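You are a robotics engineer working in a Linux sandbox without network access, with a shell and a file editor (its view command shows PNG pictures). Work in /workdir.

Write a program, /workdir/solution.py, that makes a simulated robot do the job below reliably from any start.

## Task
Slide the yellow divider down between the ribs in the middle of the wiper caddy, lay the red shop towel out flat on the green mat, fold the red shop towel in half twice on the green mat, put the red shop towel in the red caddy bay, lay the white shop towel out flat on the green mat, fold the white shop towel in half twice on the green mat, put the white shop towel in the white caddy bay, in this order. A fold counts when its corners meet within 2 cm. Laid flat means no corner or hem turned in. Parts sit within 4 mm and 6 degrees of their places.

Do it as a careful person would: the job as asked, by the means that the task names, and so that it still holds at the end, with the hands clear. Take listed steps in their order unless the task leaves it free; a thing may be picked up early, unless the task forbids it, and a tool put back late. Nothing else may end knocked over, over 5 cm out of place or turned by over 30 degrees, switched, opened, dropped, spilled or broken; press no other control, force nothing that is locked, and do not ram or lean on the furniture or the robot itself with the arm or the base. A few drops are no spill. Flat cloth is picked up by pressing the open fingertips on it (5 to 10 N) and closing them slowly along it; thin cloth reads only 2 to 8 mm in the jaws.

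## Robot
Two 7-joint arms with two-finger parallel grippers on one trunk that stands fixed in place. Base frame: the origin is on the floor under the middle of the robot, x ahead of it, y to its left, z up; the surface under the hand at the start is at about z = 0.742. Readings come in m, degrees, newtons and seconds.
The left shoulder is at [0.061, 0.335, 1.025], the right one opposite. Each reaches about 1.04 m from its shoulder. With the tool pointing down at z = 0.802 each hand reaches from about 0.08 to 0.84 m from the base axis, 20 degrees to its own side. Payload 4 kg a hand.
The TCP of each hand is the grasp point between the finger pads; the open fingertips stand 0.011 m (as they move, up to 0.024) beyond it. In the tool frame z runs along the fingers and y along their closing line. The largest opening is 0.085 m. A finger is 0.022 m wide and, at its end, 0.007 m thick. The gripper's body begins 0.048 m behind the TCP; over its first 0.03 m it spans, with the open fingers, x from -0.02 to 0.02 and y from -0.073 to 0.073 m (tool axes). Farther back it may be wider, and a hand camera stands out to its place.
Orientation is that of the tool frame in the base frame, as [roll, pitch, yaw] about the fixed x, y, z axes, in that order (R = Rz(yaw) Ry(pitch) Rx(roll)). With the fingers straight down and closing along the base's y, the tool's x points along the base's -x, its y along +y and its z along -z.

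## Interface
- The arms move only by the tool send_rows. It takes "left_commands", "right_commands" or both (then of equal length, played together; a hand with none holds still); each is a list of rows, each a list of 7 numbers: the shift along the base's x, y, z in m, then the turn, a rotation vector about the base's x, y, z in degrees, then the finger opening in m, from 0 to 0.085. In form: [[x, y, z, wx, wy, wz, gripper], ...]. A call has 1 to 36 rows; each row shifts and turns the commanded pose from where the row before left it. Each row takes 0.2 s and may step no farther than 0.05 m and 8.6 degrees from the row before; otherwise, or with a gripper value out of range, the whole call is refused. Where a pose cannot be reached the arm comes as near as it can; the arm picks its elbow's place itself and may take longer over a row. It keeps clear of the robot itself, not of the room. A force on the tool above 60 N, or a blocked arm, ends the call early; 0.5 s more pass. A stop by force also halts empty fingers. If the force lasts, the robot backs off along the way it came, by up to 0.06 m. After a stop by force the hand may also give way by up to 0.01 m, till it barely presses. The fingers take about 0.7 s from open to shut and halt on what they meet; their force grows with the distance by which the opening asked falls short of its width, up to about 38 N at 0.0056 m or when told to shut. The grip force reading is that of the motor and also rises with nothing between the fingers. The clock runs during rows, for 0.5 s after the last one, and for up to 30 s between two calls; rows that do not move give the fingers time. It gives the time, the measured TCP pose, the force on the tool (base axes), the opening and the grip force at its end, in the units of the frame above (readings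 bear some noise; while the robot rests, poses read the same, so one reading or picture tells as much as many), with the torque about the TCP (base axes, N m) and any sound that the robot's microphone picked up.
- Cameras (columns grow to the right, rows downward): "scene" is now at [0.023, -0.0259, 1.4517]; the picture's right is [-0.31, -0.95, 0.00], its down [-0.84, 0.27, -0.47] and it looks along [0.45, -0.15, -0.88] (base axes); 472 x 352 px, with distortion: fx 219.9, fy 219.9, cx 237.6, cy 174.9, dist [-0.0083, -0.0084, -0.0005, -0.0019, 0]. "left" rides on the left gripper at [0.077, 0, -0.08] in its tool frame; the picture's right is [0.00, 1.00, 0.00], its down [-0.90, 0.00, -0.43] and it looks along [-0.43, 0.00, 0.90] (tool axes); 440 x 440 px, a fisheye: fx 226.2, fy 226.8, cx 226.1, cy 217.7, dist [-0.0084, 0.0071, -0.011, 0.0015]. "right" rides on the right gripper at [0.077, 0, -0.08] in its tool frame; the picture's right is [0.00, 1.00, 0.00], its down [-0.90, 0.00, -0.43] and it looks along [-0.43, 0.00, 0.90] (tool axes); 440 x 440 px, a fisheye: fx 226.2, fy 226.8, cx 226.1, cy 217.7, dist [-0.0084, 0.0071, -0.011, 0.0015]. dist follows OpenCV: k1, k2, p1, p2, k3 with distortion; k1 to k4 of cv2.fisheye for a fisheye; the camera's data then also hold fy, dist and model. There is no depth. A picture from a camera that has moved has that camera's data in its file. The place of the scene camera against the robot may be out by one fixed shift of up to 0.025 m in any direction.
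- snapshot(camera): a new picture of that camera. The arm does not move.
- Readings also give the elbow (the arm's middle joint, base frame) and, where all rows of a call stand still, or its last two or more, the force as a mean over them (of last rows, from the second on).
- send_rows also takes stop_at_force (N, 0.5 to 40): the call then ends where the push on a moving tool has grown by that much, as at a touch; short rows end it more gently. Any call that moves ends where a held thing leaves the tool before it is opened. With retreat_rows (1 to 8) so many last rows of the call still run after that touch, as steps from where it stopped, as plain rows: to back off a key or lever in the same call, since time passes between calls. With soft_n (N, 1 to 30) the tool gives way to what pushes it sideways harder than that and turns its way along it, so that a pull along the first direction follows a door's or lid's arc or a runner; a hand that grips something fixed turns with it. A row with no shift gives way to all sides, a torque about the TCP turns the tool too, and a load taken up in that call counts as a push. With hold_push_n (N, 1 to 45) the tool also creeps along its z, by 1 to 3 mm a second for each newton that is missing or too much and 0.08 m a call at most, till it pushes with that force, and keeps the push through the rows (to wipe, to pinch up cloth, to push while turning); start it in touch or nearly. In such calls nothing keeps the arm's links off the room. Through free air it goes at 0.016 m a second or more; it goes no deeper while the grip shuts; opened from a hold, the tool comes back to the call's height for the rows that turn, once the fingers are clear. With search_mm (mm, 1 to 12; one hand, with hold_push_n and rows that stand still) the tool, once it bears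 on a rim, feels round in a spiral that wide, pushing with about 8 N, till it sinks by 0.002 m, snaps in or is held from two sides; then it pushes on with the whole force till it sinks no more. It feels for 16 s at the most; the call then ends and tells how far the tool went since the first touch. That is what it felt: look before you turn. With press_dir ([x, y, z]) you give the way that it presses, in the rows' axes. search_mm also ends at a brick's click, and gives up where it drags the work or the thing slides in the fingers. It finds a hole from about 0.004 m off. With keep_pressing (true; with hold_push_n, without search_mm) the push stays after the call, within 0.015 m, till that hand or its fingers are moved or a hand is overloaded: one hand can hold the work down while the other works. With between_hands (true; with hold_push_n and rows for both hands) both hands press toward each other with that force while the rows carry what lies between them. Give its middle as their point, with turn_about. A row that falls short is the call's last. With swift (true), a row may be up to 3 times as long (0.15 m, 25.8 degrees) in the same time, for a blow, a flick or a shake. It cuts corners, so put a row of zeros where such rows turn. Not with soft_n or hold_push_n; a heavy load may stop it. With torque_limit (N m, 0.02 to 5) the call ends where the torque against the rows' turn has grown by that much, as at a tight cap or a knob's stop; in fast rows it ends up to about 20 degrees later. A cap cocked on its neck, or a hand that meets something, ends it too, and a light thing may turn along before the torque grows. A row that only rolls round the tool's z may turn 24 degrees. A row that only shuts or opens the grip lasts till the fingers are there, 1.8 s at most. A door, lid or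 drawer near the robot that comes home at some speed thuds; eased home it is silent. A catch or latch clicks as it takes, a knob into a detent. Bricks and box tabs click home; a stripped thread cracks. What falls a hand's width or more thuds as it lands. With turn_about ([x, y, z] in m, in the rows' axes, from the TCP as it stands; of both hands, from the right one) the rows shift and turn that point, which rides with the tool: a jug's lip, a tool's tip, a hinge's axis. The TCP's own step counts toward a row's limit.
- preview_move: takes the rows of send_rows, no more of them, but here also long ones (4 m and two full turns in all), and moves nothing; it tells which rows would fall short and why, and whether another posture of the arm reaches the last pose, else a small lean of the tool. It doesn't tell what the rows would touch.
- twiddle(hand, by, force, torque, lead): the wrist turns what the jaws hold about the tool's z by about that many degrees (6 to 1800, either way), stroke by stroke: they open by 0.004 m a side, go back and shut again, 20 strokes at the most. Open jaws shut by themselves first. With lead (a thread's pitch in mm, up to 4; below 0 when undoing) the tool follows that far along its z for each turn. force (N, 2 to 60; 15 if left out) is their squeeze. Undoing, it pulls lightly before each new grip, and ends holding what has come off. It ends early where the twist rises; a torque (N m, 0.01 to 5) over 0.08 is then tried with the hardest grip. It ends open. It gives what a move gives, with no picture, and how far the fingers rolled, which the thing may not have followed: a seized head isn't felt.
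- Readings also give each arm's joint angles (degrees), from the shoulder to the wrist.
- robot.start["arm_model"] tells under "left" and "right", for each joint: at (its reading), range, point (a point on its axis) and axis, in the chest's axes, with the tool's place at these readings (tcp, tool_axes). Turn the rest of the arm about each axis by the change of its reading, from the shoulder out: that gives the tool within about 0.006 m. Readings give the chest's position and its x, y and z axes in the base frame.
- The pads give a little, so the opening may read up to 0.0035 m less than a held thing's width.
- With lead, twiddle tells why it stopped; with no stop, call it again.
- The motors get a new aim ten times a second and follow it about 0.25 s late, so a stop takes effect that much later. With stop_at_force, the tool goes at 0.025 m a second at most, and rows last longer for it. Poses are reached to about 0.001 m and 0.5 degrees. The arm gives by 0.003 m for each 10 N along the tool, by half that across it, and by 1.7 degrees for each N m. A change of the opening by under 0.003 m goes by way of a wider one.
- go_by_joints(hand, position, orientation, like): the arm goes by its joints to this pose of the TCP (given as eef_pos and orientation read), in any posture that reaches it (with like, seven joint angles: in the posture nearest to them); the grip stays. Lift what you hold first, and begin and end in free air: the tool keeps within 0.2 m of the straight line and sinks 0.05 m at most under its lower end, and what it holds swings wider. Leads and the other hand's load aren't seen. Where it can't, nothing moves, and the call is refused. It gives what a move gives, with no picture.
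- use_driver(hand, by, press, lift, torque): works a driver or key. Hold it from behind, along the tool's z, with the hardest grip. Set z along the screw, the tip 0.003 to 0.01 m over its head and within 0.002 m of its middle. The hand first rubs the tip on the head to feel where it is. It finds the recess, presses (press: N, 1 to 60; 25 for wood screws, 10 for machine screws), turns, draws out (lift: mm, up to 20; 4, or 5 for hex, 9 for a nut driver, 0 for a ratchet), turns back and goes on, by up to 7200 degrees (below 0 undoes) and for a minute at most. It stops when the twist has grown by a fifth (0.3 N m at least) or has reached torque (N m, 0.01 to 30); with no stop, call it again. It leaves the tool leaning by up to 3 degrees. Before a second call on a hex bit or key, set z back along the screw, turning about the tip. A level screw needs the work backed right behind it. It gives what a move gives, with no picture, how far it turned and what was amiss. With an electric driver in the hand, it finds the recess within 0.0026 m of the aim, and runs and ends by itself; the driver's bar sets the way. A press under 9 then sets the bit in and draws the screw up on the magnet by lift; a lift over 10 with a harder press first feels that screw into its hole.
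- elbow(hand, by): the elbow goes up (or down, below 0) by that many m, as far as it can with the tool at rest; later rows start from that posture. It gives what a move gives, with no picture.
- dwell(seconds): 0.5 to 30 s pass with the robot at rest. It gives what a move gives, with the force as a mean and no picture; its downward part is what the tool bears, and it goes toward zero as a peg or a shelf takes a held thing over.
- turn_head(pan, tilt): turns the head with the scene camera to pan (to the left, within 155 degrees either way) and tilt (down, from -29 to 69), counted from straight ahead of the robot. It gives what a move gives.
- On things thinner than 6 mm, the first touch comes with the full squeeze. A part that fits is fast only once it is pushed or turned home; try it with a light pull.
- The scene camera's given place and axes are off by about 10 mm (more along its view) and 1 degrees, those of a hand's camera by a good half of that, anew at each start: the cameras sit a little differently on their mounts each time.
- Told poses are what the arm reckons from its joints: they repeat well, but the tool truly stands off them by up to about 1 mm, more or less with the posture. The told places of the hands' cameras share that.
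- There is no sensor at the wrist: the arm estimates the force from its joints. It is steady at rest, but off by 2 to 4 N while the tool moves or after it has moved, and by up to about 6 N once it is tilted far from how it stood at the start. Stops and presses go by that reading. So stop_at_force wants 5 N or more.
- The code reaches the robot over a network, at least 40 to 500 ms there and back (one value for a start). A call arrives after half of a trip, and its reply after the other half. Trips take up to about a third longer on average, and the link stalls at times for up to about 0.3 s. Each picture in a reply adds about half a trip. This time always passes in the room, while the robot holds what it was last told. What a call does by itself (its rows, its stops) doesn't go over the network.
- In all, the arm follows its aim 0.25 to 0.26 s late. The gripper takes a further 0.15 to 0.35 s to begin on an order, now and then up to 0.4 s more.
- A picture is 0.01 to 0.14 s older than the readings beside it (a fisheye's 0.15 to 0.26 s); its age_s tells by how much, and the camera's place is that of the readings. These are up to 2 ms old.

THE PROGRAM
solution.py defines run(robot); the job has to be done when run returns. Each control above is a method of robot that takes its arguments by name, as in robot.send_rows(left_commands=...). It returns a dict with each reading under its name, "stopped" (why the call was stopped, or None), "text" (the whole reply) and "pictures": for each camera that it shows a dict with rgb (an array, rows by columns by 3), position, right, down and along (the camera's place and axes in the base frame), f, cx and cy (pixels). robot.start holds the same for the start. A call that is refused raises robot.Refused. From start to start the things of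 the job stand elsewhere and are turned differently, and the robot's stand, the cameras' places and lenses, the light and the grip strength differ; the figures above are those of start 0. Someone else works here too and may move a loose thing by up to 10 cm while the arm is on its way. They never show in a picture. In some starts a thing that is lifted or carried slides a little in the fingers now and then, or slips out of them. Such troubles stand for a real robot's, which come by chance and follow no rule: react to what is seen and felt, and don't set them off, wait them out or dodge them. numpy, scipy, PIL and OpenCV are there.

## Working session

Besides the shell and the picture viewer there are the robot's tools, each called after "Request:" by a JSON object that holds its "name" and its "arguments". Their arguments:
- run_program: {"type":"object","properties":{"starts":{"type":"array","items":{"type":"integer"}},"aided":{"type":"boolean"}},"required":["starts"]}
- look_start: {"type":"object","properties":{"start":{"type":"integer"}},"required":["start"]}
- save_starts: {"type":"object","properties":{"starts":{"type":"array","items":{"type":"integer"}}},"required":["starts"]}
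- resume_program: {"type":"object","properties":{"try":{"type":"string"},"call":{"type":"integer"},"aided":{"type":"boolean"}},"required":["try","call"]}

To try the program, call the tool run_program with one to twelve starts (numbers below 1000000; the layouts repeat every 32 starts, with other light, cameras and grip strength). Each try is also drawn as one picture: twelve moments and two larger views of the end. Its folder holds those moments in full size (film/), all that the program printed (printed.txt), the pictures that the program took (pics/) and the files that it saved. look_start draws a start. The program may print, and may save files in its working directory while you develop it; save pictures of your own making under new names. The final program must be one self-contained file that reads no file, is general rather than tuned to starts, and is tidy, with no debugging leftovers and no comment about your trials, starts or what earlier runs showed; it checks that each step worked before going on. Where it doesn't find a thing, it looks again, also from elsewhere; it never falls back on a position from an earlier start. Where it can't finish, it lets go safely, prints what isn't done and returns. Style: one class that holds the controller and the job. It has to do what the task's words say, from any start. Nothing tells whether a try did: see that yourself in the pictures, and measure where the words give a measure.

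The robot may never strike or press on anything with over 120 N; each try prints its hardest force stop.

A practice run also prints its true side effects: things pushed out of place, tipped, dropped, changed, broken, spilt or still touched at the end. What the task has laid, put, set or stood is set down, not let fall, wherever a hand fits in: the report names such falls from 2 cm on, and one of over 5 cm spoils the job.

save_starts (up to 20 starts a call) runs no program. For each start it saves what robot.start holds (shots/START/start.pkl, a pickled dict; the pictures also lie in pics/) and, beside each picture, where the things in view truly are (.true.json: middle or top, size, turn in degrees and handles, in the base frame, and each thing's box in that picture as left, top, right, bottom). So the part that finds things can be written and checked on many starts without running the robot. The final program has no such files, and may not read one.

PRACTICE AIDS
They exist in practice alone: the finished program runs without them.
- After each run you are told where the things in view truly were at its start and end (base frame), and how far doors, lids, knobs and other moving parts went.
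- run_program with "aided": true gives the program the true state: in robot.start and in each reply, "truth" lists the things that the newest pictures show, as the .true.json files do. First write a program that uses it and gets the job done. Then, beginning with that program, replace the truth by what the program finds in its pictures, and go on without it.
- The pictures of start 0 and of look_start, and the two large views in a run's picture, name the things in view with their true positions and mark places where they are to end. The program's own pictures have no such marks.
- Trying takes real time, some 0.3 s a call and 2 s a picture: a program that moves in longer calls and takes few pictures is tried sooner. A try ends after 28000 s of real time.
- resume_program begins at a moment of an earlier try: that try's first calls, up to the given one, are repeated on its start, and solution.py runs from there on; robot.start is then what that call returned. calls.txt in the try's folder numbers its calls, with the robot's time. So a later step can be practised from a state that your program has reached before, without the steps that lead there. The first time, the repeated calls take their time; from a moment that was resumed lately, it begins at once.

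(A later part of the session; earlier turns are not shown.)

```bash
cd /workdir && cat src/50_towel.py src/60_spread.py
```

```text
    # ------------------------------------------------------------------ seeing the towels

    def towel_in(self, view, colour):
        """The outline of the towel that lies on the table or the mat, or None."""
        cell = 0.002
        rgb, seen, places = self.top_view(view, self.on_mat(0.1, 0.15), 0.55, MAT_Z + 0.002, cell)
        bare = (self.mask_of(rgb, "table") | self.mask_of(rgb, "green")) & seen
        room = np.zeros(seen.shape, np.uint8)
        for patch in self.patches(cv2.erode(bare.astype(np.uint8), np.ones((3, 3))))[:1]:
            cv2.fillConvexPoly(room, cv2.convexHull(cv2.findNonZero(patch.astype(np.uint8))), 1)
        room = seen & (room > 0)
        if self.caddy is not None:
            away = self.unit(self.nearest_turn(self.caddy[2] + 90, self.bearing(self.caddy[:2] - self.mat[:2]), 180))
            room &= self.outside_box(places - 0.15 * away, self.caddy, CADDY_SIZE + 0.3) > 0.006
        cloth = (self.mask_of(rgb, colour) & room).astype(np.uint8)
        cloth = cv2.morphologyEx(cloth, cv2.MORPH_CLOSE, np.ones((3, 3)))
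        cloth = cv2.morphologyEx(cloth, cv2.MORPH_OPEN, np.ones((2, 2)), anchor=(0, 0))
        for patch in self.patches(cloth, 0.008 / cell ** 2):
            rim = (cv2.dilate(patch.astype(np.uint8), np.ones((9, 9))) > 0) & ~patch
            if bare[rim].mean() > 0.5 and cloth[patch].mean() > 0.75 and patch.sum() * cell ** 2 < 0.11:
                return self.outline_of(view, patch, places)
        return None

    def outline_of(self, view, patch, places):
        """The border of a patch of the top view, each point moved onto the edge in the picture."""
        contour = cv2.findContours(patch.astype(np.uint8), cv2.RETR_EXTERNAL, cv2.CHAIN_APPROX_NONE)[0][0]
        points = places[contour[:, 0, 1], contour[:, 0, 0]]
        along = np.roll(points, -3, axis=0) - np.roll(points, 3, axis=0)
        across = along[:, ::-1] * [1.0, -1.0] / (np.linalg.norm(along, axis=1, keepdims=True) + 1e-9)
        offsets = np.linspace(-0.007, 0.007, 29)
        probes = points[:, None] + offsets[:, None] * across[:, None]
        rgb, _ = self.sample(view, np.dstack([probes, np.full(probes.shape[:2], MAT_Z + 0.002)]))
        near, far = rgb[:, :3].mean(axis=1), rgb[:, -3:].mean(axis=1)
        share = np.einsum("ijk,ik->ij", rgb - near[:, None], far - near) / (np.sum((far - near) ** 2, axis=1) + 1e-6)[:, None]
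        shifts = [np.interp(0.5, np.maximum.accumulate(row), offsets) for row in share]
        return gaussian_filter1d(points + np.clip(shifts, -0.004, 0.004)[:, None] * across, 0.7, axis=0, mode="wrap")

    def locate_towel(self, colour, place=None, height=0.38):
        """The towel's outline, seen from above."""
        def finder(view):
            return self.towel_in(view, colour)

        if place is None:
            place = self.search(finder, colour + " towel", self.survey[::-1]).mean(axis=0)
        return self.look_down_on(place, height, finder, colour + " towel")[1]

    @staticmethod
    def area_of(outline):
        return cv2.contourArea(np.float32(outline * 1000)) * 1e-6

    @staticmethod
    def depth_in(outline, point):
        """How far a point lies inside an outline."""
        return cv2.pointPolygonTest(np.float32(outline * 1000), (1000 * float(point[0]), 1000 * float(point[1])), True) / 1000

    def corners_of(self, outline):
        """The largest quadrilateral in the outline's hull: far left, near left, near right, far right."""
        hull = outline[cv2.convexHull(np.float32(outline * 1000), returnPoints=False)[:, 0]]
        spans = hull[None] - hull[:, None]
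        areas = spans[:, :, None, 0] * spans[:, None, :, 1] - spans[:, :, None, 1] * spans[:, None, :, 0]
        first, third = np.unravel_index(np.argmax(np.ptp(areas, axis=2)), areas.shape[:2])
        corners = hull[[first, np.argmin(areas[first, third]), third, np.argmax(areas[first, third])]]
        return max((np.roll(corners, -k, axis=0) for k in range(4)),
                   key=lambda c: (c[0] + c[1] - c[2] - c[3])[1] + (c[0] + c[3] - c[1] - c[2])[0])

    @staticmethod
    def sides_of(corners):
        return np.linalg.norm(corners - np.roll(corners, -1, axis=0), axis=1)

    def overhang(self, outline):
        """How far an outline stands out over the mat's edge."""
        return self.outside_box(outline, self.mat, MAT_SIZE).max()

    def tip_angles(self, outline):
        """The angle of the outline at each of its four corners; one that is turned in is blunt."""
        ahead, behind = np.roll(outline, 7, axis=0) - outline, np.roll(outline, -7, axis=0) - outline
        cosines = np.sum(ahead * behind, axis=1) / np.linalg.norm(ahead, axis=1) / np.linalg.norm(behind, axis=1)
        return np.degrees(np.arccos([cosines[np.linalg.norm(outline - corner, axis=1) < 0.008].max()
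                                     for corner in self.corners_of(outline)]))

    def unevenness(self, outline):
        """How far the outline is from the whole square on the mat; up to 1 the towel lies flat."""
        return max((TOWEL_SIDE - self.sides_of(self.corners_of(outline)).min()) / 0.015,
                   (TOWEL_SIDE - np.sqrt(self.area_of(outline))) / 0.0095,
                   (self.tip_angles(outline).max() - 90) / 28, 1.2 + self.overhang(outline) / 0.01)

    # ------------------------------------------------------------------ pinching cloth

    def bite(self, outline, corner, outward, inward, tail):
        """Where the jaws' middle goes at a corner, with up to `tail` of cloth beyond the outer
        finger. The jaws close along `outward`, and `inward` leads from the corner along that hem."""
        offsets = np.arange(0.05, -0.15, -0.002)
        for aside in np.arange(0.009, 0.06, 0.003):
            on = np.array([self.depth_in(outline, corner + aside * inward + k * outward) > 0 for k in offsets])
            hem = int(np.argmax(on))
            spare = 0.002 * np.argmin(np.r_[on[hem:], False]) - PINCH_GAP - 0.006
            if spare >= 0.005:
                return corner + (aside + 0.004) * inward + (offsets[hem] - min(tail, spare) - PINCH_GAP / 2) * outward
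        return corner + 0.025 * (inward - outward)

    @staticmethod
    def fingertip(gap):
        """How far the fingertips stand beyond the TCP at this opening."""
        return FINGERTIP - 0.013 * (gap / OPEN) ** 2.5

    def tip_of(self, pose):
        return pose[:3] + self.rotation(pose).apply([0.0, 0.0, self.fingertip(pose[6])])

    def touching(self, hand, at, yaws, gap=PINCH_GAP, liked=0.0, tilt=(0.0, 0.0)):
        """The pose that sets both fingertips down at `at`. To reach it the hand may lean, but only
        about the jaws' closing line, since both fingers have to bear on the cloth."""
        poses = []
        for lean, yaw in itertools.product(sorted(range(-24, 46, 3), key=lambda lean: abs(lean - liked)), yaws):
            pose = np.r_[at, MAT_Z + 0.003, yaw, lean * self.unit(yaw) + tilt, gap]
            pose[:3] -= self.rotation(pose).apply([0.0, 0.0, self.fingertip(gap)])
            edge = np.clip(lean / 10, -1, 1) * FINGER_WIDTH / 2 * np.cos(np.radians(lean))
            pose[:3] += np.r_[-0.6 * edge * self.unit(yaw), FINGER_WIDTH / 2 * abs(np.sin(np.radians(lean)))]
            poses.append(pose)
        return min(poses, key=lambda pose: max(self.overreach(hand, pose), 0.003))

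    def still_there(self, hand, colour, outline):
        """Whether the hand's camera sees the towel where its outline was."""
        rgb, seen, places = self.top_view(self.shoot(hand), self.aim[hand], 0.09, MAT_Z + 0.006, 0.004)
        depth = np.apply_along_axis(lambda point: self.depth_in(outline, point), 2, places)
        bare = (self.mask_of(rgb, "table") | self.mask_of(rgb, "green"))[seen & (depth > 0.008)]
        cloth = self.mask_of(rgb, colour)[seen & (depth < -0.015) & (depth > -0.03)]
        return bare.sum() <= 0.1 * bare.size and cloth.sum() <= 0.35 * cloth.size

    def pinch(self, colour, outline, grasps, push=8.0, drift=(0.0, 0.0)):
        """Presses the open fingertips of one or both hands on the cloth and draws them together."""
        goals = {hand: self.altered(grasps[hand], by=[0.0, 0.0, 0.06]) if hand in grasps else self.parking(hand)
                 for hand in HANDS}
        self.fly(settle=1, **goals)
        if not self.still_there(next(iter(grasps)), colour, outline):
            raise RuntimeError(f"the {colour} towel was not where it had been seen")
        self.move({**{hand: self.altered(pose, by=[0.0, 0.0, 0.012]) for hand, pose in grasps.items()}, "step": 0.02},
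                  {**grasps, "step": 0.006})
        self.squeeze(grasps, push, drift)
        if min(map(self.gap, grasps)) < 0.001:
            raise RuntimeError(f"a pinch on the {colour} towel caught nothing")

    def squeeze(self, grasps, push, drift):
        """Shuts the jaws slowly while they press on the cloth, then eases off and grips firmly."""
        width = max(pose[6] for pose in grasps.values())
        for settle in (4, 1, 1):
            gap = max(map(self.gap, grasps))
            legs = [{**self.raised(grasps, 0.0, gap), "rows": settle}]
            for left in np.linspace(gap, 0.0, max(int(gap / SQUEEZE_STEP), 1) + 1)[1:]:
                shift = np.r_[np.multiply(drift, (gap - left) / width), self.fingertip(left) - self.fingertip(gap)]
                legs.append({hand: self.altered(self.aim[hand], by=shift, gap=left) for hand in grasps})
            if self.attempt(*legs, hold_push_n=push, press_dir=DOWN) or max(map(self.gap, grasps)) < 0.012:
                break
        eased = {hand: self.altered(self.aim[hand], z=self.measured(hand)[2] + 0.001, gap=0.0) for hand in grasps}
        self.let_go({**eased, "rows": 2})
        for _ in range(2):
            weak = [hand for hand in grasps if self.now[hand + "_grasp_force"] < 13]
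            if weak:
                self.attempt({hand: self.altered(eased[hand], gap=self.gap(hand) + 0.0032) for hand in weak},
                             {hand: eased[hand] for hand in weak})
        for hand in grasps:
            self.aim[hand][6] = 0.0

    def raised(self, hands, height, gap=None):
        return {hand: self.altered(self.aim[hand], by=[0.0, 0.0, height], gap=gap) for hand in hands}

    def carry(self, *legs):
        """Moves with cloth in the jaws, and checks that it is still there."""
        hands = [hand for hand in HANDS if any(hand in leg for leg in legs)]
        if not self.attempt(*legs) or min(map(self.gap, hands)) < 0.0008:
            raise RuntimeError(self.now["stopped"] or "the cloth could not be carried there")

    def let_go(self, *legs, **options):
        """Plays legs in which the jaws give up the cloth, also past a stop for that very reason."""
        for leg in legs:
            if not self.attempt(leg, **options) and "left the tool" in (self.now["stopped"] or ""):
                self.attempt(leg, **options)

    # ------------------------------------------------------------------ spreading with one hand

    def towel_place(self):
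        """Where on the mat a flat towel is best in reach of both hands."""
        return self.on_mat(np.clip((0.533 - self.mat[0]) / 3, -0.015, 0.015), np.clip(-self.mat[1] / 5, 0.0, 0.028))

    def tip_grasp(self, hand, outline, tip, outward, inward):
        outward = self.unit(self.bearing(outward))
        across = self.unit(self.nearest_turn(self.bearing(outward) + 90, self.bearing(inward), 180))
        yaws = [self.nearest_turn(self.bearing(outward) + 90, turn * SIDE[hand], 180) for turn in (80, 160)]
        return self.touching(hand, self.bite(outline, tip, outward, across, 0.006), yaws)

    def drag(self, colour, outline):
        """Draws the towel onto the mat by its leading corner, which pulls the hems there straight."""
        middle = outline.mean(axis=0)
        hand = "left" if middle[1] > self.mat[1] - 0.03 else "right"
        lead = -SIDE[hand] * self.unit(self.mat[2] + 90)
        way = 1 if (middle - self.mat[:2]) @ self.unit(self.mat[2]) < 0.08 else -1
        ahead = way * self.unit(self.mat[2])
        corner = max(self.corners_of(outline), key=lambda point: point @ (ahead + lead))
        outward = self.unit(self.bearing(corner - middle)) + 0.7 * lead
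        self.pinch(colour, outline, {hand: self.tip_grasp(hand, outline, corner, outward, -ahead)})
        self.carry({**self.raised([hand], 0.05), "step": 0.025})
        end = self.towel_place() + (0.09 - 0.015 * way) * ahead + 0.115 * lead
        entry = end - 0.235 * lead + np.clip((self.aim[hand][:2] - end) @ ahead, -0.2, 0.0) * ahead
        self.trail(hand, entry, 0.09, end)

    def shake_out(self, colour, outline, shunned):
        """Lifts the bunched towel by a tip till it hangs free, and trails it over the mat."""
        middle, choices = outline.mean(axis=0), []
        for hand, tip in itertools.product(HANDS, self.corners_of(outline)):
            grasp = self.tip_grasp(hand, outline, tip, tip - middle, self.mat[:2] - tip)
            score = np.linalg.norm(tip - middle) + (tip - middle) @ [-0.1, 0.1] + 0.02 * SIDE[hand]
            score -= 20 * self.overreach(hand, grasp) + max(self.overhang(tip[None]), 0.0)
            score -= 0.1 * sum(np.linalg.norm(tip - place) < 0.03 for place in shunned)
            choices.append((score, hand, grasp, tip))
        _, hand, grasp, tip = max(choices, key=lambda choice: choice[0])
        shunned.append(tip)
        self.pinch(colour, outline, {hand: grasp})
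        self.carry({**self.raised([hand], 0.15), "step": 0.03})
        self.hang_and_trail(hand)

    def hang_and_trail(self, hand):
        start, end = (0.26, -0.16) if hand == "left" else (-0.18, 0.21)
        left = self.unit(self.mat[2] + 90)
        self.trail(hand, self.towel_place() + start * left, 0.39, self.towel_place() + end * left)

    def trail(self, hand, entry, height, end):
        """Takes what the hand holds from over `entry` down to `end`, and lets it go there."""
        path = [[*entry, TOUCH_Z + height], [*(0.77 * end + 0.23 * entry), TOUCH_Z + 0.05], [*end, TOUCH_Z + 0.006]]
        self.attempt(*({hand: self.reach(hand, point, self.aim[hand][3], 0.0), "step": 0.035} for point in path))
        if self.aim[hand][2] > TOUCH_Z + 0.03:
            self.attempt({hand: self.reach(hand, path[-1], self.aim[hand][3], 0.0), "step": 0.035})
        self.let_go({**self.raised([hand], 0.0, PINCH_GAP), "rows": 3})

    # ------------------------------------------------------------------ spreading with both hands

    @staticmethod
    def splay(spacing):
        """How far both hands lean apart at this spacing, so that their cameras stay clear."""
        return np.clip((0.235 - spacing) / 0.0034, 0.0, 24.0)

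    def pair_places(self, ahead, spacing):
        middle = self.towel_place() + ahead * self.unit(self.mat[2])
        return {hand: middle + SIDE[hand] * spacing / 2 * self.unit(self.mat[2] + 90) for hand in HANDS}

    def pair_at(self, ahead, height, spacing, tilt=0.0):
        """Both hands side by side, `ahead` of the middle of the towel's place and this high over it."""
        yaws = {hand: self.mat[2] + 90 * SIDE[hand] for hand in HANDS}
        return {hand: self.reach(hand, [*at, TOUCH_Z + height], yaws[hand], 0.0,
                                 self.splay(spacing) * self.unit(yaws[hand]) + tilt * self.unit(self.mat[2]))
                for hand, at in self.pair_places(ahead, spacing).items()}

    def spacing_of(self, poses):
        """The distance between the fingertips of both hands in these poses."""
        return np.linalg.norm((self.tip_of(poses["left"]) - self.tip_of(poses["right"]))[:2])

    def hem_grasps(self, outline, ends, way):
        """The pinches at the left and right ends of a far hem (way 1) or a near one (way -1)."""
        along = self.bearing(ends[0] - ends[1])
        places = [self.bite(outline, end, way * self.unit(along - 90), -SIDE[hand] * self.unit(along), TAIL)
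                  for hand, end in zip(HANDS, ends)]
        splay = self.splay(np.linalg.norm(places[0] - places[1]))
        return {hand: self.touching(hand, at, [along - 90 + 90 * SIDE[hand]], liked=splay)
                for hand, at in zip(HANDS, places)}

    def choose_hem(self, outline, liked, shunned):
        """The way, the grasps and the middle of the edge that both hands can best take, or None."""
        choices = []
        for pair in itertools.combinations(self.corners_of(outline), 2):
            ends = np.array(sorted(pair, key=lambda point: -point[1]))
            along, length = self.bearing(ends[0] - ends[1]), np.linalg.norm(ends[0] - ends[1])
            if abs(along - 90) > 55 or length < 0.19 or self.overhang(ends) > 0.06:
                continue
            beyond = (outline - ends[0]) @ self.unit(along - 90)
            way = 1 if beyond.max() < -beyond.min() else -1
            grasps = self.hem_grasps(outline, ends, way)
            tried = sum(np.linalg.norm(ends.mean(axis=0) - place) < 0.03 for place in shunned)
            if tried < 2 and self.spacing_of(grasps) > 0.16 and max(self.overreach(hand, grasps[hand]) for hand in HANDS) < 0.004:
                cost = abs(along - 90) / 45 + (way != liked) + abs(length - TOWEL_SIDE) / 0.05 + 0.5 * tried
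                choices.append((cost + (way * beyond).max() / 0.05, way, grasps, ends.mean(axis=0)))
        return min(choices, key=lambda choice: choice[0])[1:] if choices else None

    def hang_and_lay(self, colour, outline, way, grasps):
        """Lifts the towel by two corners till it hangs free, draws it taut and lays it down."""
        spacing = self.spacing_of(grasps) - 0.012
        widest = TOWEL_SIDE - 0.023 if self.area_of(outline) > 0.8 * TOWEL_SIDE ** 2 else 0.36
        self.pinch(colour, outline, grasps)
        self.carry({**self.raised(HANDS, 0.03), "step": 0.015},
                   self.pair_at(0.0, 0.2, spacing), self.pair_at(-0.19 * way, 0.29, spacing), {"rows": 2})
        if spacing < widest:
            self.attempt({**self.pair_at(-0.19 * way, 0.29, widest), "step": 0.003}, stop_at_force=7)
        spacing = self.spacing_of(self.aim) - 0.005
        tilt, retreat = LANDING
        self.carry({**self.pair_at(-0.19 * way, 0.26, spacing), "step": 0.02},
                   {**self.pair_at(0.02 * way, 0.055, spacing, -tilt * way), "step": 0.03},
                   {**self.pair_at((0.087 - TAIL + retreat) * way, TAIL + 0.004, spacing, -tilt * way), "step": 0.015},
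                   {"rows": 1}, {**self.pair_at((0.087 - TAIL) * way, 0.003, spacing, -tilt * way), "step": 0.008})
        self.stroke_out(way, spacing)

    def stroke_out(self, way, spacing):
        """Presses the pinched hem on the mat and draws its pleat flat between the parting fingers."""
        def pressing(ahead, gap, wider=0.0):
            return {hand: self.touching(hand, at, [self.mat[2] + 90 * SIDE[hand]], gap, self.splay(spacing))
                    for hand, at in self.pair_places((ahead - TAIL) * way, spacing + wider).items()}

        self.carry(pressing(0.087, 0.0))
        self.attempt({**pressing(0.087, 0.0), "rows": 4}, {**pressing(0.125, 0.04, 0.003), "rows": 7, "ramp": True},
                     {**pressing(0.142, 0.068, 0.005), "rows": 6, "ramp": True}, {"rows": 2}, hold_push_n=7)
        self.let_go({**self.raised(HANDS, 0.03, 0.068), "step": 0.015})

    def pull_apart(self, ends, length):
        """Presses a fingertip on each end of a diagonal and draws it out to this length."""
        along = self.unit(self.bearing(ends[0] - ends[1]))
        stroke = (length - np.linalg.norm(ends[0] - ends[1])) / 2

        def tips(out, height=0.0):
            return {hand: self.reach(hand, [*(end + SIDE[hand] * (out - 0.033) * along), TOUCH_Z + height], 90 * SIDE[hand], 0.0)
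                    for hand, end in zip(HANDS, ends)}

        self.fly(**tips(0.0, 0.025))
        self.move({**tips(0.0), "step": 0.01})
        self.attempt({**tips(0.0), "rows": 4}, {**tips(stroke + 0.003), "step": 0.003}, {"rows": 1},
                     hold_push_n=8, press_dir=DOWN)
        self.move({**tips(stroke, -0.002)}, {**tips(stroke, 0.03), "step": 0.01})

    def square_up(self, colour, outline):
        """Draws out the short diagonal of a towel that lies askew; gives its new outline."""
        corners = self.corners_of(outline)
        short, long = sorted((corners[[0, 2]], corners[[1, 3]]), key=lambda ends: np.linalg.norm(ends[0] - ends[1]))
        if np.linalg.norm(long[0] - long[1]) - np.linalg.norm(short[0] - short[1]) < 0.012:
            return outline
        self.pull_apart(short, 0.428)
        return self.locate_towel(colour, outline.mean(axis=0))

    def give_up_cloth(self):
        """Lays down on the mat whatever cloth the hands hold, and opens them."""
        holding = [hand for hand in HANDS if self.aim[hand][6] == 0.0 and self.gap(hand) > 0.0008]
        raised = [hand for hand in holding if self.aim[hand][2] > TOUCH_Z + 0.05]
        if len(raised) == 1:
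            hand, other = raised[0], OTHER[raised[0]]
            self.attempt({other: self.altered(self.aim[other], z=max(self.aim[other][2], TRAVEL_Z), gap=OPEN)})
            self.attempt({other: self.parking(other)})
            self.hang_and_trail(hand)
        elif raised:
            shift = self.towel_place() - (self.aim["left"][:2] + self.aim["right"][:2]) / 2
            self.attempt({**{hand: self.altered(self.aim[hand], by=shift, z=TOUCH_Z + 0.02) for hand in HANDS}, "step": 0.03})
        self.let_go({**{hand: self.altered(self.aim[hand], gap=max(self.aim[hand][6], PINCH_GAP))
                        for hand in HANDS}, "rows": 3})

    def spread(self, colour, outline):
        """Lays the towel out flat on the mat and gives its outline."""
        shunned, best, idle, way = [], 0.0, 0, 1
        for turn in range(24):
            if self.unevenness(outline) < 1.0 + 0.05 * max(turn - 8, 0):
                outline = self.square_up(colour, outline)
                if self.unevenness(outline) < 1.15 + 0.05 * max(turn - 8, 0):
                    return outline
            openness = self.area_of(outline) / TOWEL_SIDE ** 2
            idle = 0 if openness > min(best + 0.03, 0.75) else idle + 1
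            best = max(best, openness)
            hem = self.choose_hem(outline, way, shunned) if idle < 4 else None
            try:
                if hem is not None:
                    shunned.append(hem[2])
                    self.hang_and_lay(colour, outline, *hem[:2])
                elif self.overhang(outline.mean(axis=0)[None]) > 0.0:
                    self.drag(colour, outline)
                else:
                    best = 0.0
                    self.shake_out(colour, outline, shunned)
                place, way, shunned = self.towel_place(), 1 if hem is None else -hem[0], []
            except RuntimeError as trouble:
                print(f"Spreading the {colour} towel again: {trouble}")
                self.give_up_cloth()
                place = outline.mean(axis=0)
            outline = self.locate_towel(colour, place)
        raise RuntimeError(f"the {colour} towel could not be laid flat")
```

```bash
cd /workdir && cat dev/b2.py dev/e50.py dev/args.py dev/devbase.py dev/which.py mk.sh ph.sh hv.py; head -c 1500 dev/state.py; ls dev
```

```text
import random, inspect
G = globals()
LIMIT = 760
def vary(j, **choices):
    picked = {k: random.choice(v) for k, v in choices.items()}
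    G.update(picked); j.log('   VAR', picked)
def layers(j, tag):
    t = j.T(j.colour + ' shop towel'); a = 1000 * np.array(t['own_corners'])
    if tag == 'flat':
        m = a.mean(axis=0); ang = np.degrees(np.arctan2(a[:, 1] - m[1], a[:, 0] - m[0]))
        j.order = list(np.argsort(ang))
        j.log('   PHASE flat', j.colour, 't', j.robot.t, 'sides', np.linalg.norm(a - np.roll(a, -1, 0), axis=1).round(), 'diag', np.round([np.linalg.norm(a[0] - a[2]), np.linalg.norm(a[1] - a[3])]), 'z', (a[:, 2] - 742).round(), 'top', t['top_z'], 'open', t['lies_open'])
        return
    a = a[j.order]; d = sorted(np.linalg.norm(p - q) for p, q in itertools.combinations(a, 2)); m = a.mean(axis=0)
    j.log('   PHASE', tag, 'max %.0f' % (d[1] if tag == 'F1' else d[-1]), 'x', (a[:, 0] - m[0]).round(), 'y', (a[:, 1] - m[1]).round(), 'z', (a[:, 2] - 742).round(), 'at', m[:2].round(), 'top', t['top_z'], 'open', t['lies_open'], 'gap %.1f %.1f' % (1000 * j.gap('left'), 1000 * j.gap('right')))
def wrap(name, tag=None, after=None, **choices):
    base = getattr(Dev, name)
    def f(s, *a, **k):
        if choices: vary(s, **choices)
        if a and isinstance(a[0], str) and a[0] in ('red', 'white'): s.colour = a[0]
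        s.log('   DO', name, 't', s.robot.t)
        if s.robot.t > LIMIT and name in ('hang_and_lay', 'drag', 'shake_out'): raise TimeoutError
        try: r = base(s, *a, **k)
        except RuntimeError as e:
            s.log('   TROUBLE in', name, e); raise
        if tag: layers(s, tag)
        if after: after(s)
        return r
    setattr(Dev, name, f)
def carry(s, *legs):
    who = inspect.stack(0)[1].function
    if who == 'halve' and len(legs) == 4: s.log('   GAPS %.1f %.1f' % (1000 * s.gap('left'), 1000 * s.gap('right')), s.now['left_grasp_force'], s.now['right_grasp_force'])
    if who == 'halve' and len(legs) == 4 and inspect.stack(0)[2].function == 'fold_again': s.shoot('right'); layers(s, 'pinched')
    if who == 'stow' and len(legs) == 3: s.shoot('right'); layers(s, 'taken')
    TowelJob.carry(s, *legs)
    if who == 'stow':
        s.last_tip = s.tip_of(s.aim['right'])[:2]
        v = s.shoot('right'); layers(s, {3: 'lifted', 2: 'hung'}.get(len(legs), 'in'))
    if who == 'halve' and len(legs) == 4 and inspect.stack(0)[2].function == 'fold_again': s.shoot('right'); layers(s, 'hanging')
Dev.carry = carry
Dev.unevenness = lambda s, o: s.log('   unevenness =', TowelJob.unevenness(s, o)) or TowelJob.unevenness(s, o)
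trace('is_folded', 'divider_is_seated', 'slide_in', 'line_up', 'choose_hold')
def smooth(j):
    turn = random.choice([0, 25]); j.log('   VAR stroke', turn)
    way = j.nearest_turn(j.caddy[2], -90.0, 90)
    anchor = j.last_tip + 0.012 * j.unit(way); way -= turn; out = j.unit(way)
    def pose(gap): return {'right': j.touching('right', anchor - (gap / 2 + 0.003) * out, [way - 90], gap)}
    j.fly(right=j.altered(pose(0.05)['right'], by=[0, 0, 0.06]))
    j.move({'right': j.altered(pose(0.05)['right'], by=[0, 0, 0.008]), 'step': 0.012})
    up = lambda p: {'right': j.altered(p['right'], by=[0, 0, 0.008])}
    j.attempt({**up(pose(0.05)), 'rows': 5}, {**up(pose(0.074)), 'rows': 5, 'ramp': True}, {'rows': 2}, hold_push_n=7, press_dir=DOWN)
    j.let_go({**j.raised(['right'], 0.05), 'step': 0.012})
    j.look('right', j.looking_at('right', j.bay(j.colour), 0.22)); layers(j, 'smoothed')
def setup():
    for n in ('hang_and_lay', 'drag', 'shake_out', 'pull_apart', 'insert_divider', 'level_divider', 'locate_caddy', 'withdraw'): wrap(n)
    wrap('spread', 'flat'); wrap('fold_once', 'F1'); wrap('fold_again', 'F2')
    wrap('stow', 'stowed', smooth, STOW_ASIDE=[0.0, 0.025], STOW_DRIFT=[1.1, 1.5])
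setup()
def run(robot):
    j = Dev(robot)
    try:
        j.work()
        j.log('DONE t', j.robot.t)
    except Exception:
        j.log(traceback.format_exc())
        j.withdraw()
def run(robot):
    j = resumed(robot); j.colour = colour = COLOUR
    try:
        o = j.towel_in(j.shoot('right'), colour); layers(j, 'flat')
        o = j.fold_again(colour, j.fold_once(colour, o))
    except Exception:
        j.log(traceback.format_exc())
COLOUR='red'


import time, traceback, pickle
np.set_printoptions(precision=4, suppress=True, linewidth=220)


class Spy:
    """Counts and logs the robot's calls."""
    def __init__(s, robot, log):
        s._r = robot; s._log = log; s.n = 0; s.start = robot.start; s.Refused = robot.Refused; s.truth = {}; s.t = 0
        s.see(robot.start)
    def see(s, r):
        for t in r.get('truth', []) or []:
            s.truth[t['name']] = t
    def __getattr__(s, name):
        f = getattr(s._r, name)
        def call(**kw):
            r = f(**kw); s.n += 1; s.see(r); s.t = r.get('t', s.t)
            if name != 'snapshot' and 't' in r:
                import inspect
                who = [x.function for x in inspect.stack(0)[1:7] if x.function not in ('attempt', 'move', 'call')][:2]
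                out = f"[{s.n}] t={r['t']} {'<'.join(who)}"
                for h in HANDS:
                    if h + '_commands' in kw or kw.get('hand') == h:
                        out += f" | {h[0]}{len(kw.get(h + '_commands', []))} {r[h+'_eef_pos']} F={r[h+'_wrist_force']} gap={r[h+'_finger_gap']*1000:.1f} g={r[h+'_grasp_force']} j7={r[h+'_joint angles'][6]:.0f}"
                extra = [l for l in r['text'].split('\n') if not l.startswith(('t:', 'left_', 'right_', 'chest', 'head', 'left joints allow', 'right joints allow', 'stops so far'))]
                s._log(out, *(['!!'] + extra if extra else []))
            return r
        return call


class Dev(TowelJob):
    def __init__(s, robot):
        s.logf = open('log.txt', 'w')
        spy = Spy(robot, s.log)
        if 'left_eef_pos' not in robot.start:
            spy.start = spy.dwell(seconds=0.5)
        super().__init__(spy)
        s.shots = 0
    def log(s, *a):
        print(*a, file=s.logf, flush=True)
    def resume(s):
        for h in HANDS:
            g = 0.0 if s.now[h + '_grasp_force'] > 6 else min(OPEN, s.gap(h))
            s.aim[h] = s.measured(h, SIDE[h] * (145 - s.now[h + '_joint angles'][6]), g)
    def shoot(s, camera):
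        v = super().shoot(camera)
        s.keep(v)
        return v
    def keep(s, v):
        import inspect
        who = inspect.stack(0)[2].function
        if who in ('_phase', 'state'): who += '_' + inspect.stack(0)[2].frame.f_locals['tag'].replace(' ', '')
        if who == 'look' and inspect.stack(0)[4].function == 'close_look': who += '_' + inspect.stack(0)[4].frame.f_locals['tag']
        if who == 'look' and inspect.stack(0)[3].function == 'stow': who += '_stowed'
        d = {k: x for k, x in v.items() if k not in ('image', 'free')}
        d.update(truth=dict(s.robot.truth), mount=dict(s.mount_error), mat=s.mat, caddy=s.caddy, gaps={h: s.gap(h) for h in HANDS}, aim={h: s.aim[h].copy() for h in HANDS}, now={k: x for k, x in s.now.items() if k not in ('pictures', 'truth', 'text')}, who=who)
        pickle.dump(d, open(f'v{s.robot.n:04d}_{v["camera"]}_{who}.pkl', 'wb'))
        s.log(f'[{s.robot.n}] shoot', v['camera'], who)
    def locate_towel(s, colour, *a):
        o = super().locate_towel(colour, *a); s.tw(colour, 'seen'); return o
    def T(s, name):
        return s.robot.truth.get(name)
    def tw(s, name, tag=''):
        t = s.T(name + ' shop towel')
        if t:
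            s.log('   TRUTH', tag, name, t['own_corners'], 'open', t['lies_open'], 'top', t['top_z'])
            return np.array(t['own_corners'])


def trace(*names):
    for name in names:
        def make(name):
            base = getattr(TowelJob, name)
            def wrapped(s, *a, **k):
                r = base(s, *a, **k)
                def short(x):
                    if isinstance(x, Rotation): return str(np.round(x.as_euler('xyz', degrees=True), 2))
                    if isinstance(x, (tuple, list)): return '(' + ', '.join(short(y) for y in x) + ')'
                    if isinstance(x, dict): return '{..}'
                    if isinstance(x, np.ndarray) and x.size > 24: return f'<{x.shape}>'
                    if isinstance(x, float): return f'{x:.4f}'
                    return str(x).replace('\n', '')
                s.log(f'   >> {name}{short(a)} = {short(r)}')
                return r
            return wrapped
        setattr(Dev, name, make(name))
STARTS = {0: [0.4483, 0.1056, 1.0644], 1: [0.4152, 0.1977, 1.0816], 2: [0.4117, 0.2041, 1.0783], 3: [0.4648, 0.2818, 1.075], 4: [0.4865, 0.2421, 1.0557], 5: [0.5036, 0.203, 0.9941], 6: [0.4649, 0.2811, 1.0601], 7: [0.4351, 0.15, 1.0672], 8: [0.5326, 0.1048, 1.007], 9: [0.505, 0.2755, 1.0309], 10: [0.507, 0.1956, 1.0284], 11: [0.4424, 0.1254, 1.0382], 12: [0.4249, 0.1749, 1.0634], 13: [0.4826, 0.2495, 1.0455], 14: [0.5162, 0.3409, 0.9929], 15: [0.5327, 0.1052, 1.0098], 16: [0.4899, 0.2349, 1.0527], 17: [0.422, 0.1827, 1.0804], 18: [0.5272, 0.1305, 0.9813], 19: [0.4273, 0.169, 1.0799], 20: [0.4764, 0.2627, 1.0024], 21: [0.5089, 0.1896, 0.9987], 22: [0.4901, 0.2345, 1.0525], 23: [0.3744, 0.0352, 1.012], 24: [0.5093, 0.1885, 1.0417], 25: [0.5026, 0.2041, 1.0075], 26: [0.4301, 0.1629, 1.0677], 27: [0.4487, 0.1005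, 1.0349], 28: [0.5146, 0.1744, 1.0076], 29: [0.4425, 0.1242, 1.0508], 30: [0.4855, 0.2443, 1.05], 31: [0.469, 0.2756, 1.0458]}
def which(robot):
    p = np.array(robot.start['left_eef_pos'])
    return min(STARTS, key=lambda k: np.linalg.norm(p - STARTS[k]))
#!/bin/bash
# mk.sh experiment-files...
cd /workdir; cat src/[0-8]*.py dev/devbase.py dev/which.py "$@" > solution.py; python3 -m py_compile solution.py; date
#!/bin/bash
cd /workdir; date; d=$(ls runs | tail -1 | cut -c1-3); for r in runs/${d}_*; do echo "== $r"; grep -h "${1:-PHASE\|TROUBLE\|DONE\|Error\|GAPS\|VAR}" $r/log.txt | cut -c4-${2:-130}; done
# hv.py run_dir pattern cols [crop] : contact sheet of the saved hand views
import sys; sys.path.insert(0,'/workdir/dev')
from off import *
d,pat,cols=sys.argv[1],sys.argv[2],int(sys.argv[3])
ims=[];lab=[]
for f in sorted(glob.glob(f'/workdir/runs/{d}/v*.pkl')):
    if not any(p in f for p in pat.split(',')): continue
    v=pickle.load(open(f,'rb')); im=np.asarray(v['rgb'])
    if 'look' in f: im=cv2.resize(im[0:300,70:370],(380,380),interpolation=cv2.INTER_CUBIC)
    else: im=im[60:440,30:410]
    ims.append(im); lab.append(f.split('/v')[-1][:4])
sheet(ims,cols,labels=lab)


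def resumed(robot):
    j = Dev(robot); j.resume()
    j.mat, j.caddy = np.array([0.48137, -0.08934, 0.26825]), np.array([0.5198, -0.42376, 0.2878])
    j.mount_error = {'left': np.array([0.0018, 0.00039, -0.00903, 0.00513, 0.00766, 0.00911]), 'right': np.array([0.00362, -0.00266, -0.00306, 0.00247, 0.0065, -0.00264])}
    return j
args.py
b1.py
b2.py
cam.py
colors.py
corn.py
devbase.py
dv.py
e1.py
e10.py
e11.py
e12.py
e13.py
e14.py
e15.py
e16.py
e17.py
e18.py
e19.py
e2.py
e20.py
e21.py
e22.py
e23.py
e24.py
e25.py
e26.py
e27.py
e28.py
e29.py
e3.py
e30.py
e31.py
e32.py
e33.py
e34.py
e35.py
e36.py
e37.py
e38.py
e39.py
e4.py
e40.py
e41.py
e42.py
e43.py
e44.py
e5.py
e50.py
e6.py
e7.py
e8.py
e9.py
f2lib.py
f2v.py
lib0.py
mkstate.py
mock.py
mock2.py
off.py
p1.py
ph2.py
phase.py
reach.py
scoop.py
state.py
tab.py
which.py
zz.py
```

```bash
cd /workdir && cat dev/scoop.py | head -60; echo ------; cat dev/f2lib.py | head -60; echo -----; cat dev/off.py; ls runs | tail -30; grep -h "PHASE\|GAPS" runs/071_start1/log.txt
```

```text
def scoop(j, hand, edge, way, yaw, gap=0.045, beyond=0.005, push=10.0, t=0.0028, step=0.005, most=14.0, advance=0.0, tip=0.007):
    heading = j.unit(way)
    inner = edge + (gap - beyond) * heading
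    def pose(g, height=0.0):
        lean = min(np.degrees(np.arcsin(min(t / (g + tip), 1.0))), most)
        p = np.r_[inner + advance * (1 - g / gap) * heading, MAT_Z + 0.003 + height, yaw, -lean * heading, g]
        p[:3] -= j.rotation(p).apply([0.0, 0.0, j.fingertip(g)]) + g / 2 * np.r_[np.cos(np.radians(lean)) * heading, np.sin(np.radians(lean))]
        p[2] += t
        return p
    j.fly(**{hand: pose(gap, 0.02)})
    j.move({hand: pose(gap), 'step': 0.007})
    gaps = np.arange(gap - step, 0.0029, -step)
    j.attempt({hand: pose(gap), 'rows': 5}, *({hand: pose(g)} for g in gaps), {hand: j.altered(pose(gaps[-1]), gap=0.0), 'rows': 3}, hold_push_n=push, press_dir=[0, 0, -1])
    a = f"{1000 * j.gap(hand):.1f}/{j.now[hand + '_grasp_force']:.0f}N"
    eased = j.altered(j.aim[hand], z=j.measured(hand)[2] + 0.001, gap=0.0)
    j.let_go({hand: eased, 'rows': 2})
    for _ in range(2):
        if j.now[hand + '_grasp_force'] < 13:
            j.attempt({hand: j.altered(eased, gap=j.gap(hand) + 0.0032)}, {hand: eased, 'rows': 3})
    j.aim[hand][6] = 0.0
    return a, pose

def trial(j, hand, edge, way, yaw, **kw):
    a, pose = scoop(j, hand, edge, way, yaw, **kw)
    b = f"{1000 * j.gap(hand):.1f}/{j.now[hand + '_grasp_force']:.0f}N"
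    low = j.aim[hand].copy()
    j.attempt({hand: j.altered(low, by=np.r_[0.008 * j.unit(way), 0.03]), 'step': 0.012}, {'rows': 1})
    c = f"{1000 * j.gap(hand):.1f}/{j.now[hand + '_grasp_force']:.0f}N"
    tag = 'up'; state(j, hand, tag)
    j.log('  STATE', way, kw, a, b, c)
    j.attempt({hand: j.altered(low, by=[0, 0, 0.004]), 'step': 0.012})
    g = kw.get('gap', 0.045)
    j.let_go({hand: pose(g + 0.01, 0.006), 'rows': 4, 'ramp': True}, {hand: pose(g + 0.01, 0.04), 'step': 0.02})
def state(j, hand, tag): j.shoot(hand)
------

def truth(j, colour, tag, cam='scene'):
    if cam == 'scene': j.robot.snapshot(camera='scene')
    else: j.shoot(cam)
    t = j.T(colour + ' shop towel'); c = np.array(t['own_corners'])
    d = sorted(1000 * np.linalg.norm(a - b) for a, b in itertools.combinations(c, 2))
    tip = j.tip_of(j.measured('right'))
    j.log('   PHASE', tag, 'max %.0f' % d[-1], 'rel tip', ' '.join(str((1000 * (p - [tip[0], tip[1], MAT_Z])).round().astype(int)) for p in c), 'tipz %.0f' % (1000 * (tip[2] - MAT_Z)), 'top', t['top_z'], 'open', t['lies_open'])
    return c

def fold2(j, colour, outline, gap=0.07, push=20.0, shift=(0.0, 0.0), tilt=35.0, end_h=0.008, place=None, pull=0.0, drag=0.0):
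    h = 'right'
    c = j.corners_of(outline)
    along = j.bearing(c[0] + c[1] - c[2] - c[3])
    at = j.box_of(outline)[0] + shift[0] * j.unit(along - 90) + shift[1] * j.unit(along)
    grasp = j.touching(h, at, [along - 90], gap)
    j.pinch(colour, outline, {h: grasp}, push)
    truth(j, colour, 'pinched', h)
    drop = (TOWEL_SIDE - gap) / 2
    heading = j.mat[2] - 90
    place = (j.on_mat(0.0, 0.0) if place is None else place) + (0.075 - gap / 2) * j.unit(heading)
    def pose(ahead, height, lean=0.0, gap=0.0):
        return {h: j.reach(h, [*(place + ahead * j.unit(heading)), TOUCH_Z + height], j.mat[2], gap, lean * j.unit(heading))}
    j.carry({**j.raised([h], drop + 0.03), 'step': 0.02}, {**pose(-drop - 0.022 - drag, drop + 0.03), 'step': 0.02}, {'rows': 3})
    truth(j, colour, 'hanging', h)
    j.carry({**pose(-drop - 0.012 - pull - drag, drop + 0.002), 'step': 0.02}, {**pose(-drop / 2 - pull - drag / 2, drop / 2 + 0.01, tilt / 2), 'step': 0.015})
    truth(j, colour, 'half', h)
    j.carry({**pose(-0.015, 0.025, tilt), 'step': 0.015}, {**pose(0.0, end_h, tilt), 'step': 0.01})
    truth(j, colour, 'laid', h)
    j.let_go({**pose(0.0, end_h + 0.003, tilt, 0.022), 'rows': 3, 'ramp': True})
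    j.let_go({**pose(0.045 * np.sin(np.radians(tilt + 10)), end_h + 0.003 + 0.045 * np.cos(np.radians(tilt + 10)), tilt, 0.022), 'step': 0.01})

def stow2(j, colour, outline, gap=0.045, beyond=0.008, push=12.0, tilt=30.0, end_tilt=15.0, over=0.055, aside=0.0):
    h = 'right'
    _, _, near, far = j.corners_of(outline)
    outward = j.bearing(far - near) - 90
    fold = (near + far) / 2 + aside * j.unit(outward + 90)
    at = fold + (j.depth_in(outline, fold) + beyond - gap / 2) * j.unit(outward)
    grasp = j.touching(h, at, [outward + 90], gap, tilt=3.0 * j.unit(outward))
    j.pinch(colour, outline, {h: grasp}, push, -(gap / 2 - 0.003) * j.unit(outward))
    truth(j, colour, 'taken', h)
    heading = j.nearest_turn(j.caddy[2], -90.0, 90)
    bay = j.caddy[:2] + BAY_OFFSET * (1 if colour == 'red' else -1) * j.unit(j.caddy[2])
    def pose(ahead, height, lean=0.0, gap=0.0):
        return {h: j.reach(h, [*(bay + ahead * j.unit(heading)), TOUCH_Z + height], heading + 90, gap, lean * j.unit(heading))}
    here = j.tip_of(j.aim[h])[:2]
    first = j.reach(h, [*(here + 0.02 * j.unit(outward)), TOUCH_Z + 0.012], j.aim[h][3], 0.0, tilt * j.unit(outward))
    j.carry({h: first, 'step': 0.01}, {**pose(-0.17, 0.015, tilt), 'step': 0.015})
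    truth(j, colour, 'lined', h)
    j.carry({**pose(-0.145, over, tilt), 'step': 0.015}, {**pose(-0.08, over, tilt), 'step': 0.015})
    truth(j, colour, 'over', h)
    j.carry({**pose(0.0, over - 0.01, tilt), 'step': 0.015})
    truth(j, colour, 'middle', h)
    end = 0.085 - gap + beyond
    j.carry({**pose(end, 0.02, end_tilt), 'step': 0.01}, {**pose(end + 0.005, 0.008, end_tilt), 'step': 0.01})
    truth(j, colour, 'laid', h)
    j.let_go({**pose(end + 0.005, 0.01, end_tilt, 0.022), 'rows': 3, 'ramp': True})
    truth(j, colour, 'opened', h)
    j.let_go({**pose(end + 0.025, 0.06, end_tilt, 0.022), 'step': 0.01})
    j.look(h, j.looking_at(h, bay, 0.25))
-----
"""Offline access to the job class."""
import glob, pickle, sys, numpy as np, cv2
np.set_printoptions(precision=4, suppress=True, linewidth=200)
ns={}
exec(compile(''.join(open(f).read() for f in sorted(glob.glob('/workdir/src/[0-8]*.py'))),'src','exec'),ns)
globals().update({k:v for k,v in ns.items() if not k.startswith('__')})
class R: pass
def job(start=0):
    r=R(); r.start=pickle.load(open(f'/workdir/shots/{start}/start.pkl','rb')); return TowelJob(r)
def loadv(path):
    d=pickle.load(open(path,'rb')); j=job(); j.mount_error=dict(d['mount']); j.mat=d['mat']; j.caddy=d['caddy']; j.now=d['now']; j.aim=d['aim']
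    return j,j.view_of(d['camera'],d)
def sheet(ims,cols,size=None,out='/workdir/pics/m.png',labels=None):
    ims=[np.clip(i,0,255).astype(np.uint8) for i in ims]
    if size: ims=[cv2.resize(i,(size,int(size*i.shape[0]/i.shape[1])),interpolation=cv2.INTER_AREA if i.shape[1]>size else cv2.INTER_CUBIC) for i in ims]
    h=max(i.shape[0] for i in ims); w=max(i.shape[1] for i in ims)
    W=np.zeros((h*((len(ims)+cols-1)//cols),w*cols,3),np.uint8)
    for k,i in enumerate(ims):
        i=np.ascontiguousarray(i)
        if labels: cv2.putText(i,str(labels[k]),(2,12),0,0.42,(255,255,0),1,cv2.LINE_AA)
        W[h*(k//cols):h*(k//cols)+i.shape[0],w*(k%cols):w*(k%cols)+i.shape[1]]=i
    cv2.imwrite(out,W[:,:,::-1])
053_start2
054_start2
055_start2
056_start2
057_start2
058_start2
059_start2
060_start2
061_start2
062_start2
063_start2
064_start2
065_start2
066_start2
067_start2
068_start2
069_start2
070_start0
070_start1
070_start14
070_start15
070_start18
070_start2
070_start21
070_start23
070_start3
070_start6
070_start8
070_start9
071_start1
   PHASE flat red t 0 sides [302. 294. 292. 300.] diag [426. 414.] z [1. 1. 1. 4.] top 0.75 open 0.99
   GAPS 2.0 2.0 43.9 43.3
   PHASE F1 max 14 x [ 8. -1. -9.  3.] y [-150. -148.  146.  152.] z [1. 3. 5. 1.] at [607. -44.] top 0.756 open 0.51 gap 85.1 85.1
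   GAPS 2.0 2.6 43.7 43.5
   PHASE pinched max 266 x [ 13.   2. -14.  -0.] y [-132. -129.  128.  134.] z [1. 3. 5. 1.] at [610. -41.] top 0.768 open 0.46 gap 2.0 2.6
   PHASE hanging max 37 x [  4. -15.  -3.  15.] y [ -4. -14.  13.   6.] z [25. 32. 31. 24.] at [606. 125.] top 0.921 open 0.08 gap 2.0 2.6
   PHASE F2 max 29 x [  1. -13.  -1.  13.] y [ 1. -6. -1.  6.] z [1. 1. 8. 1.] at [605.  24.] top 0.766 open 0.27 gap 85.1 85.1
```

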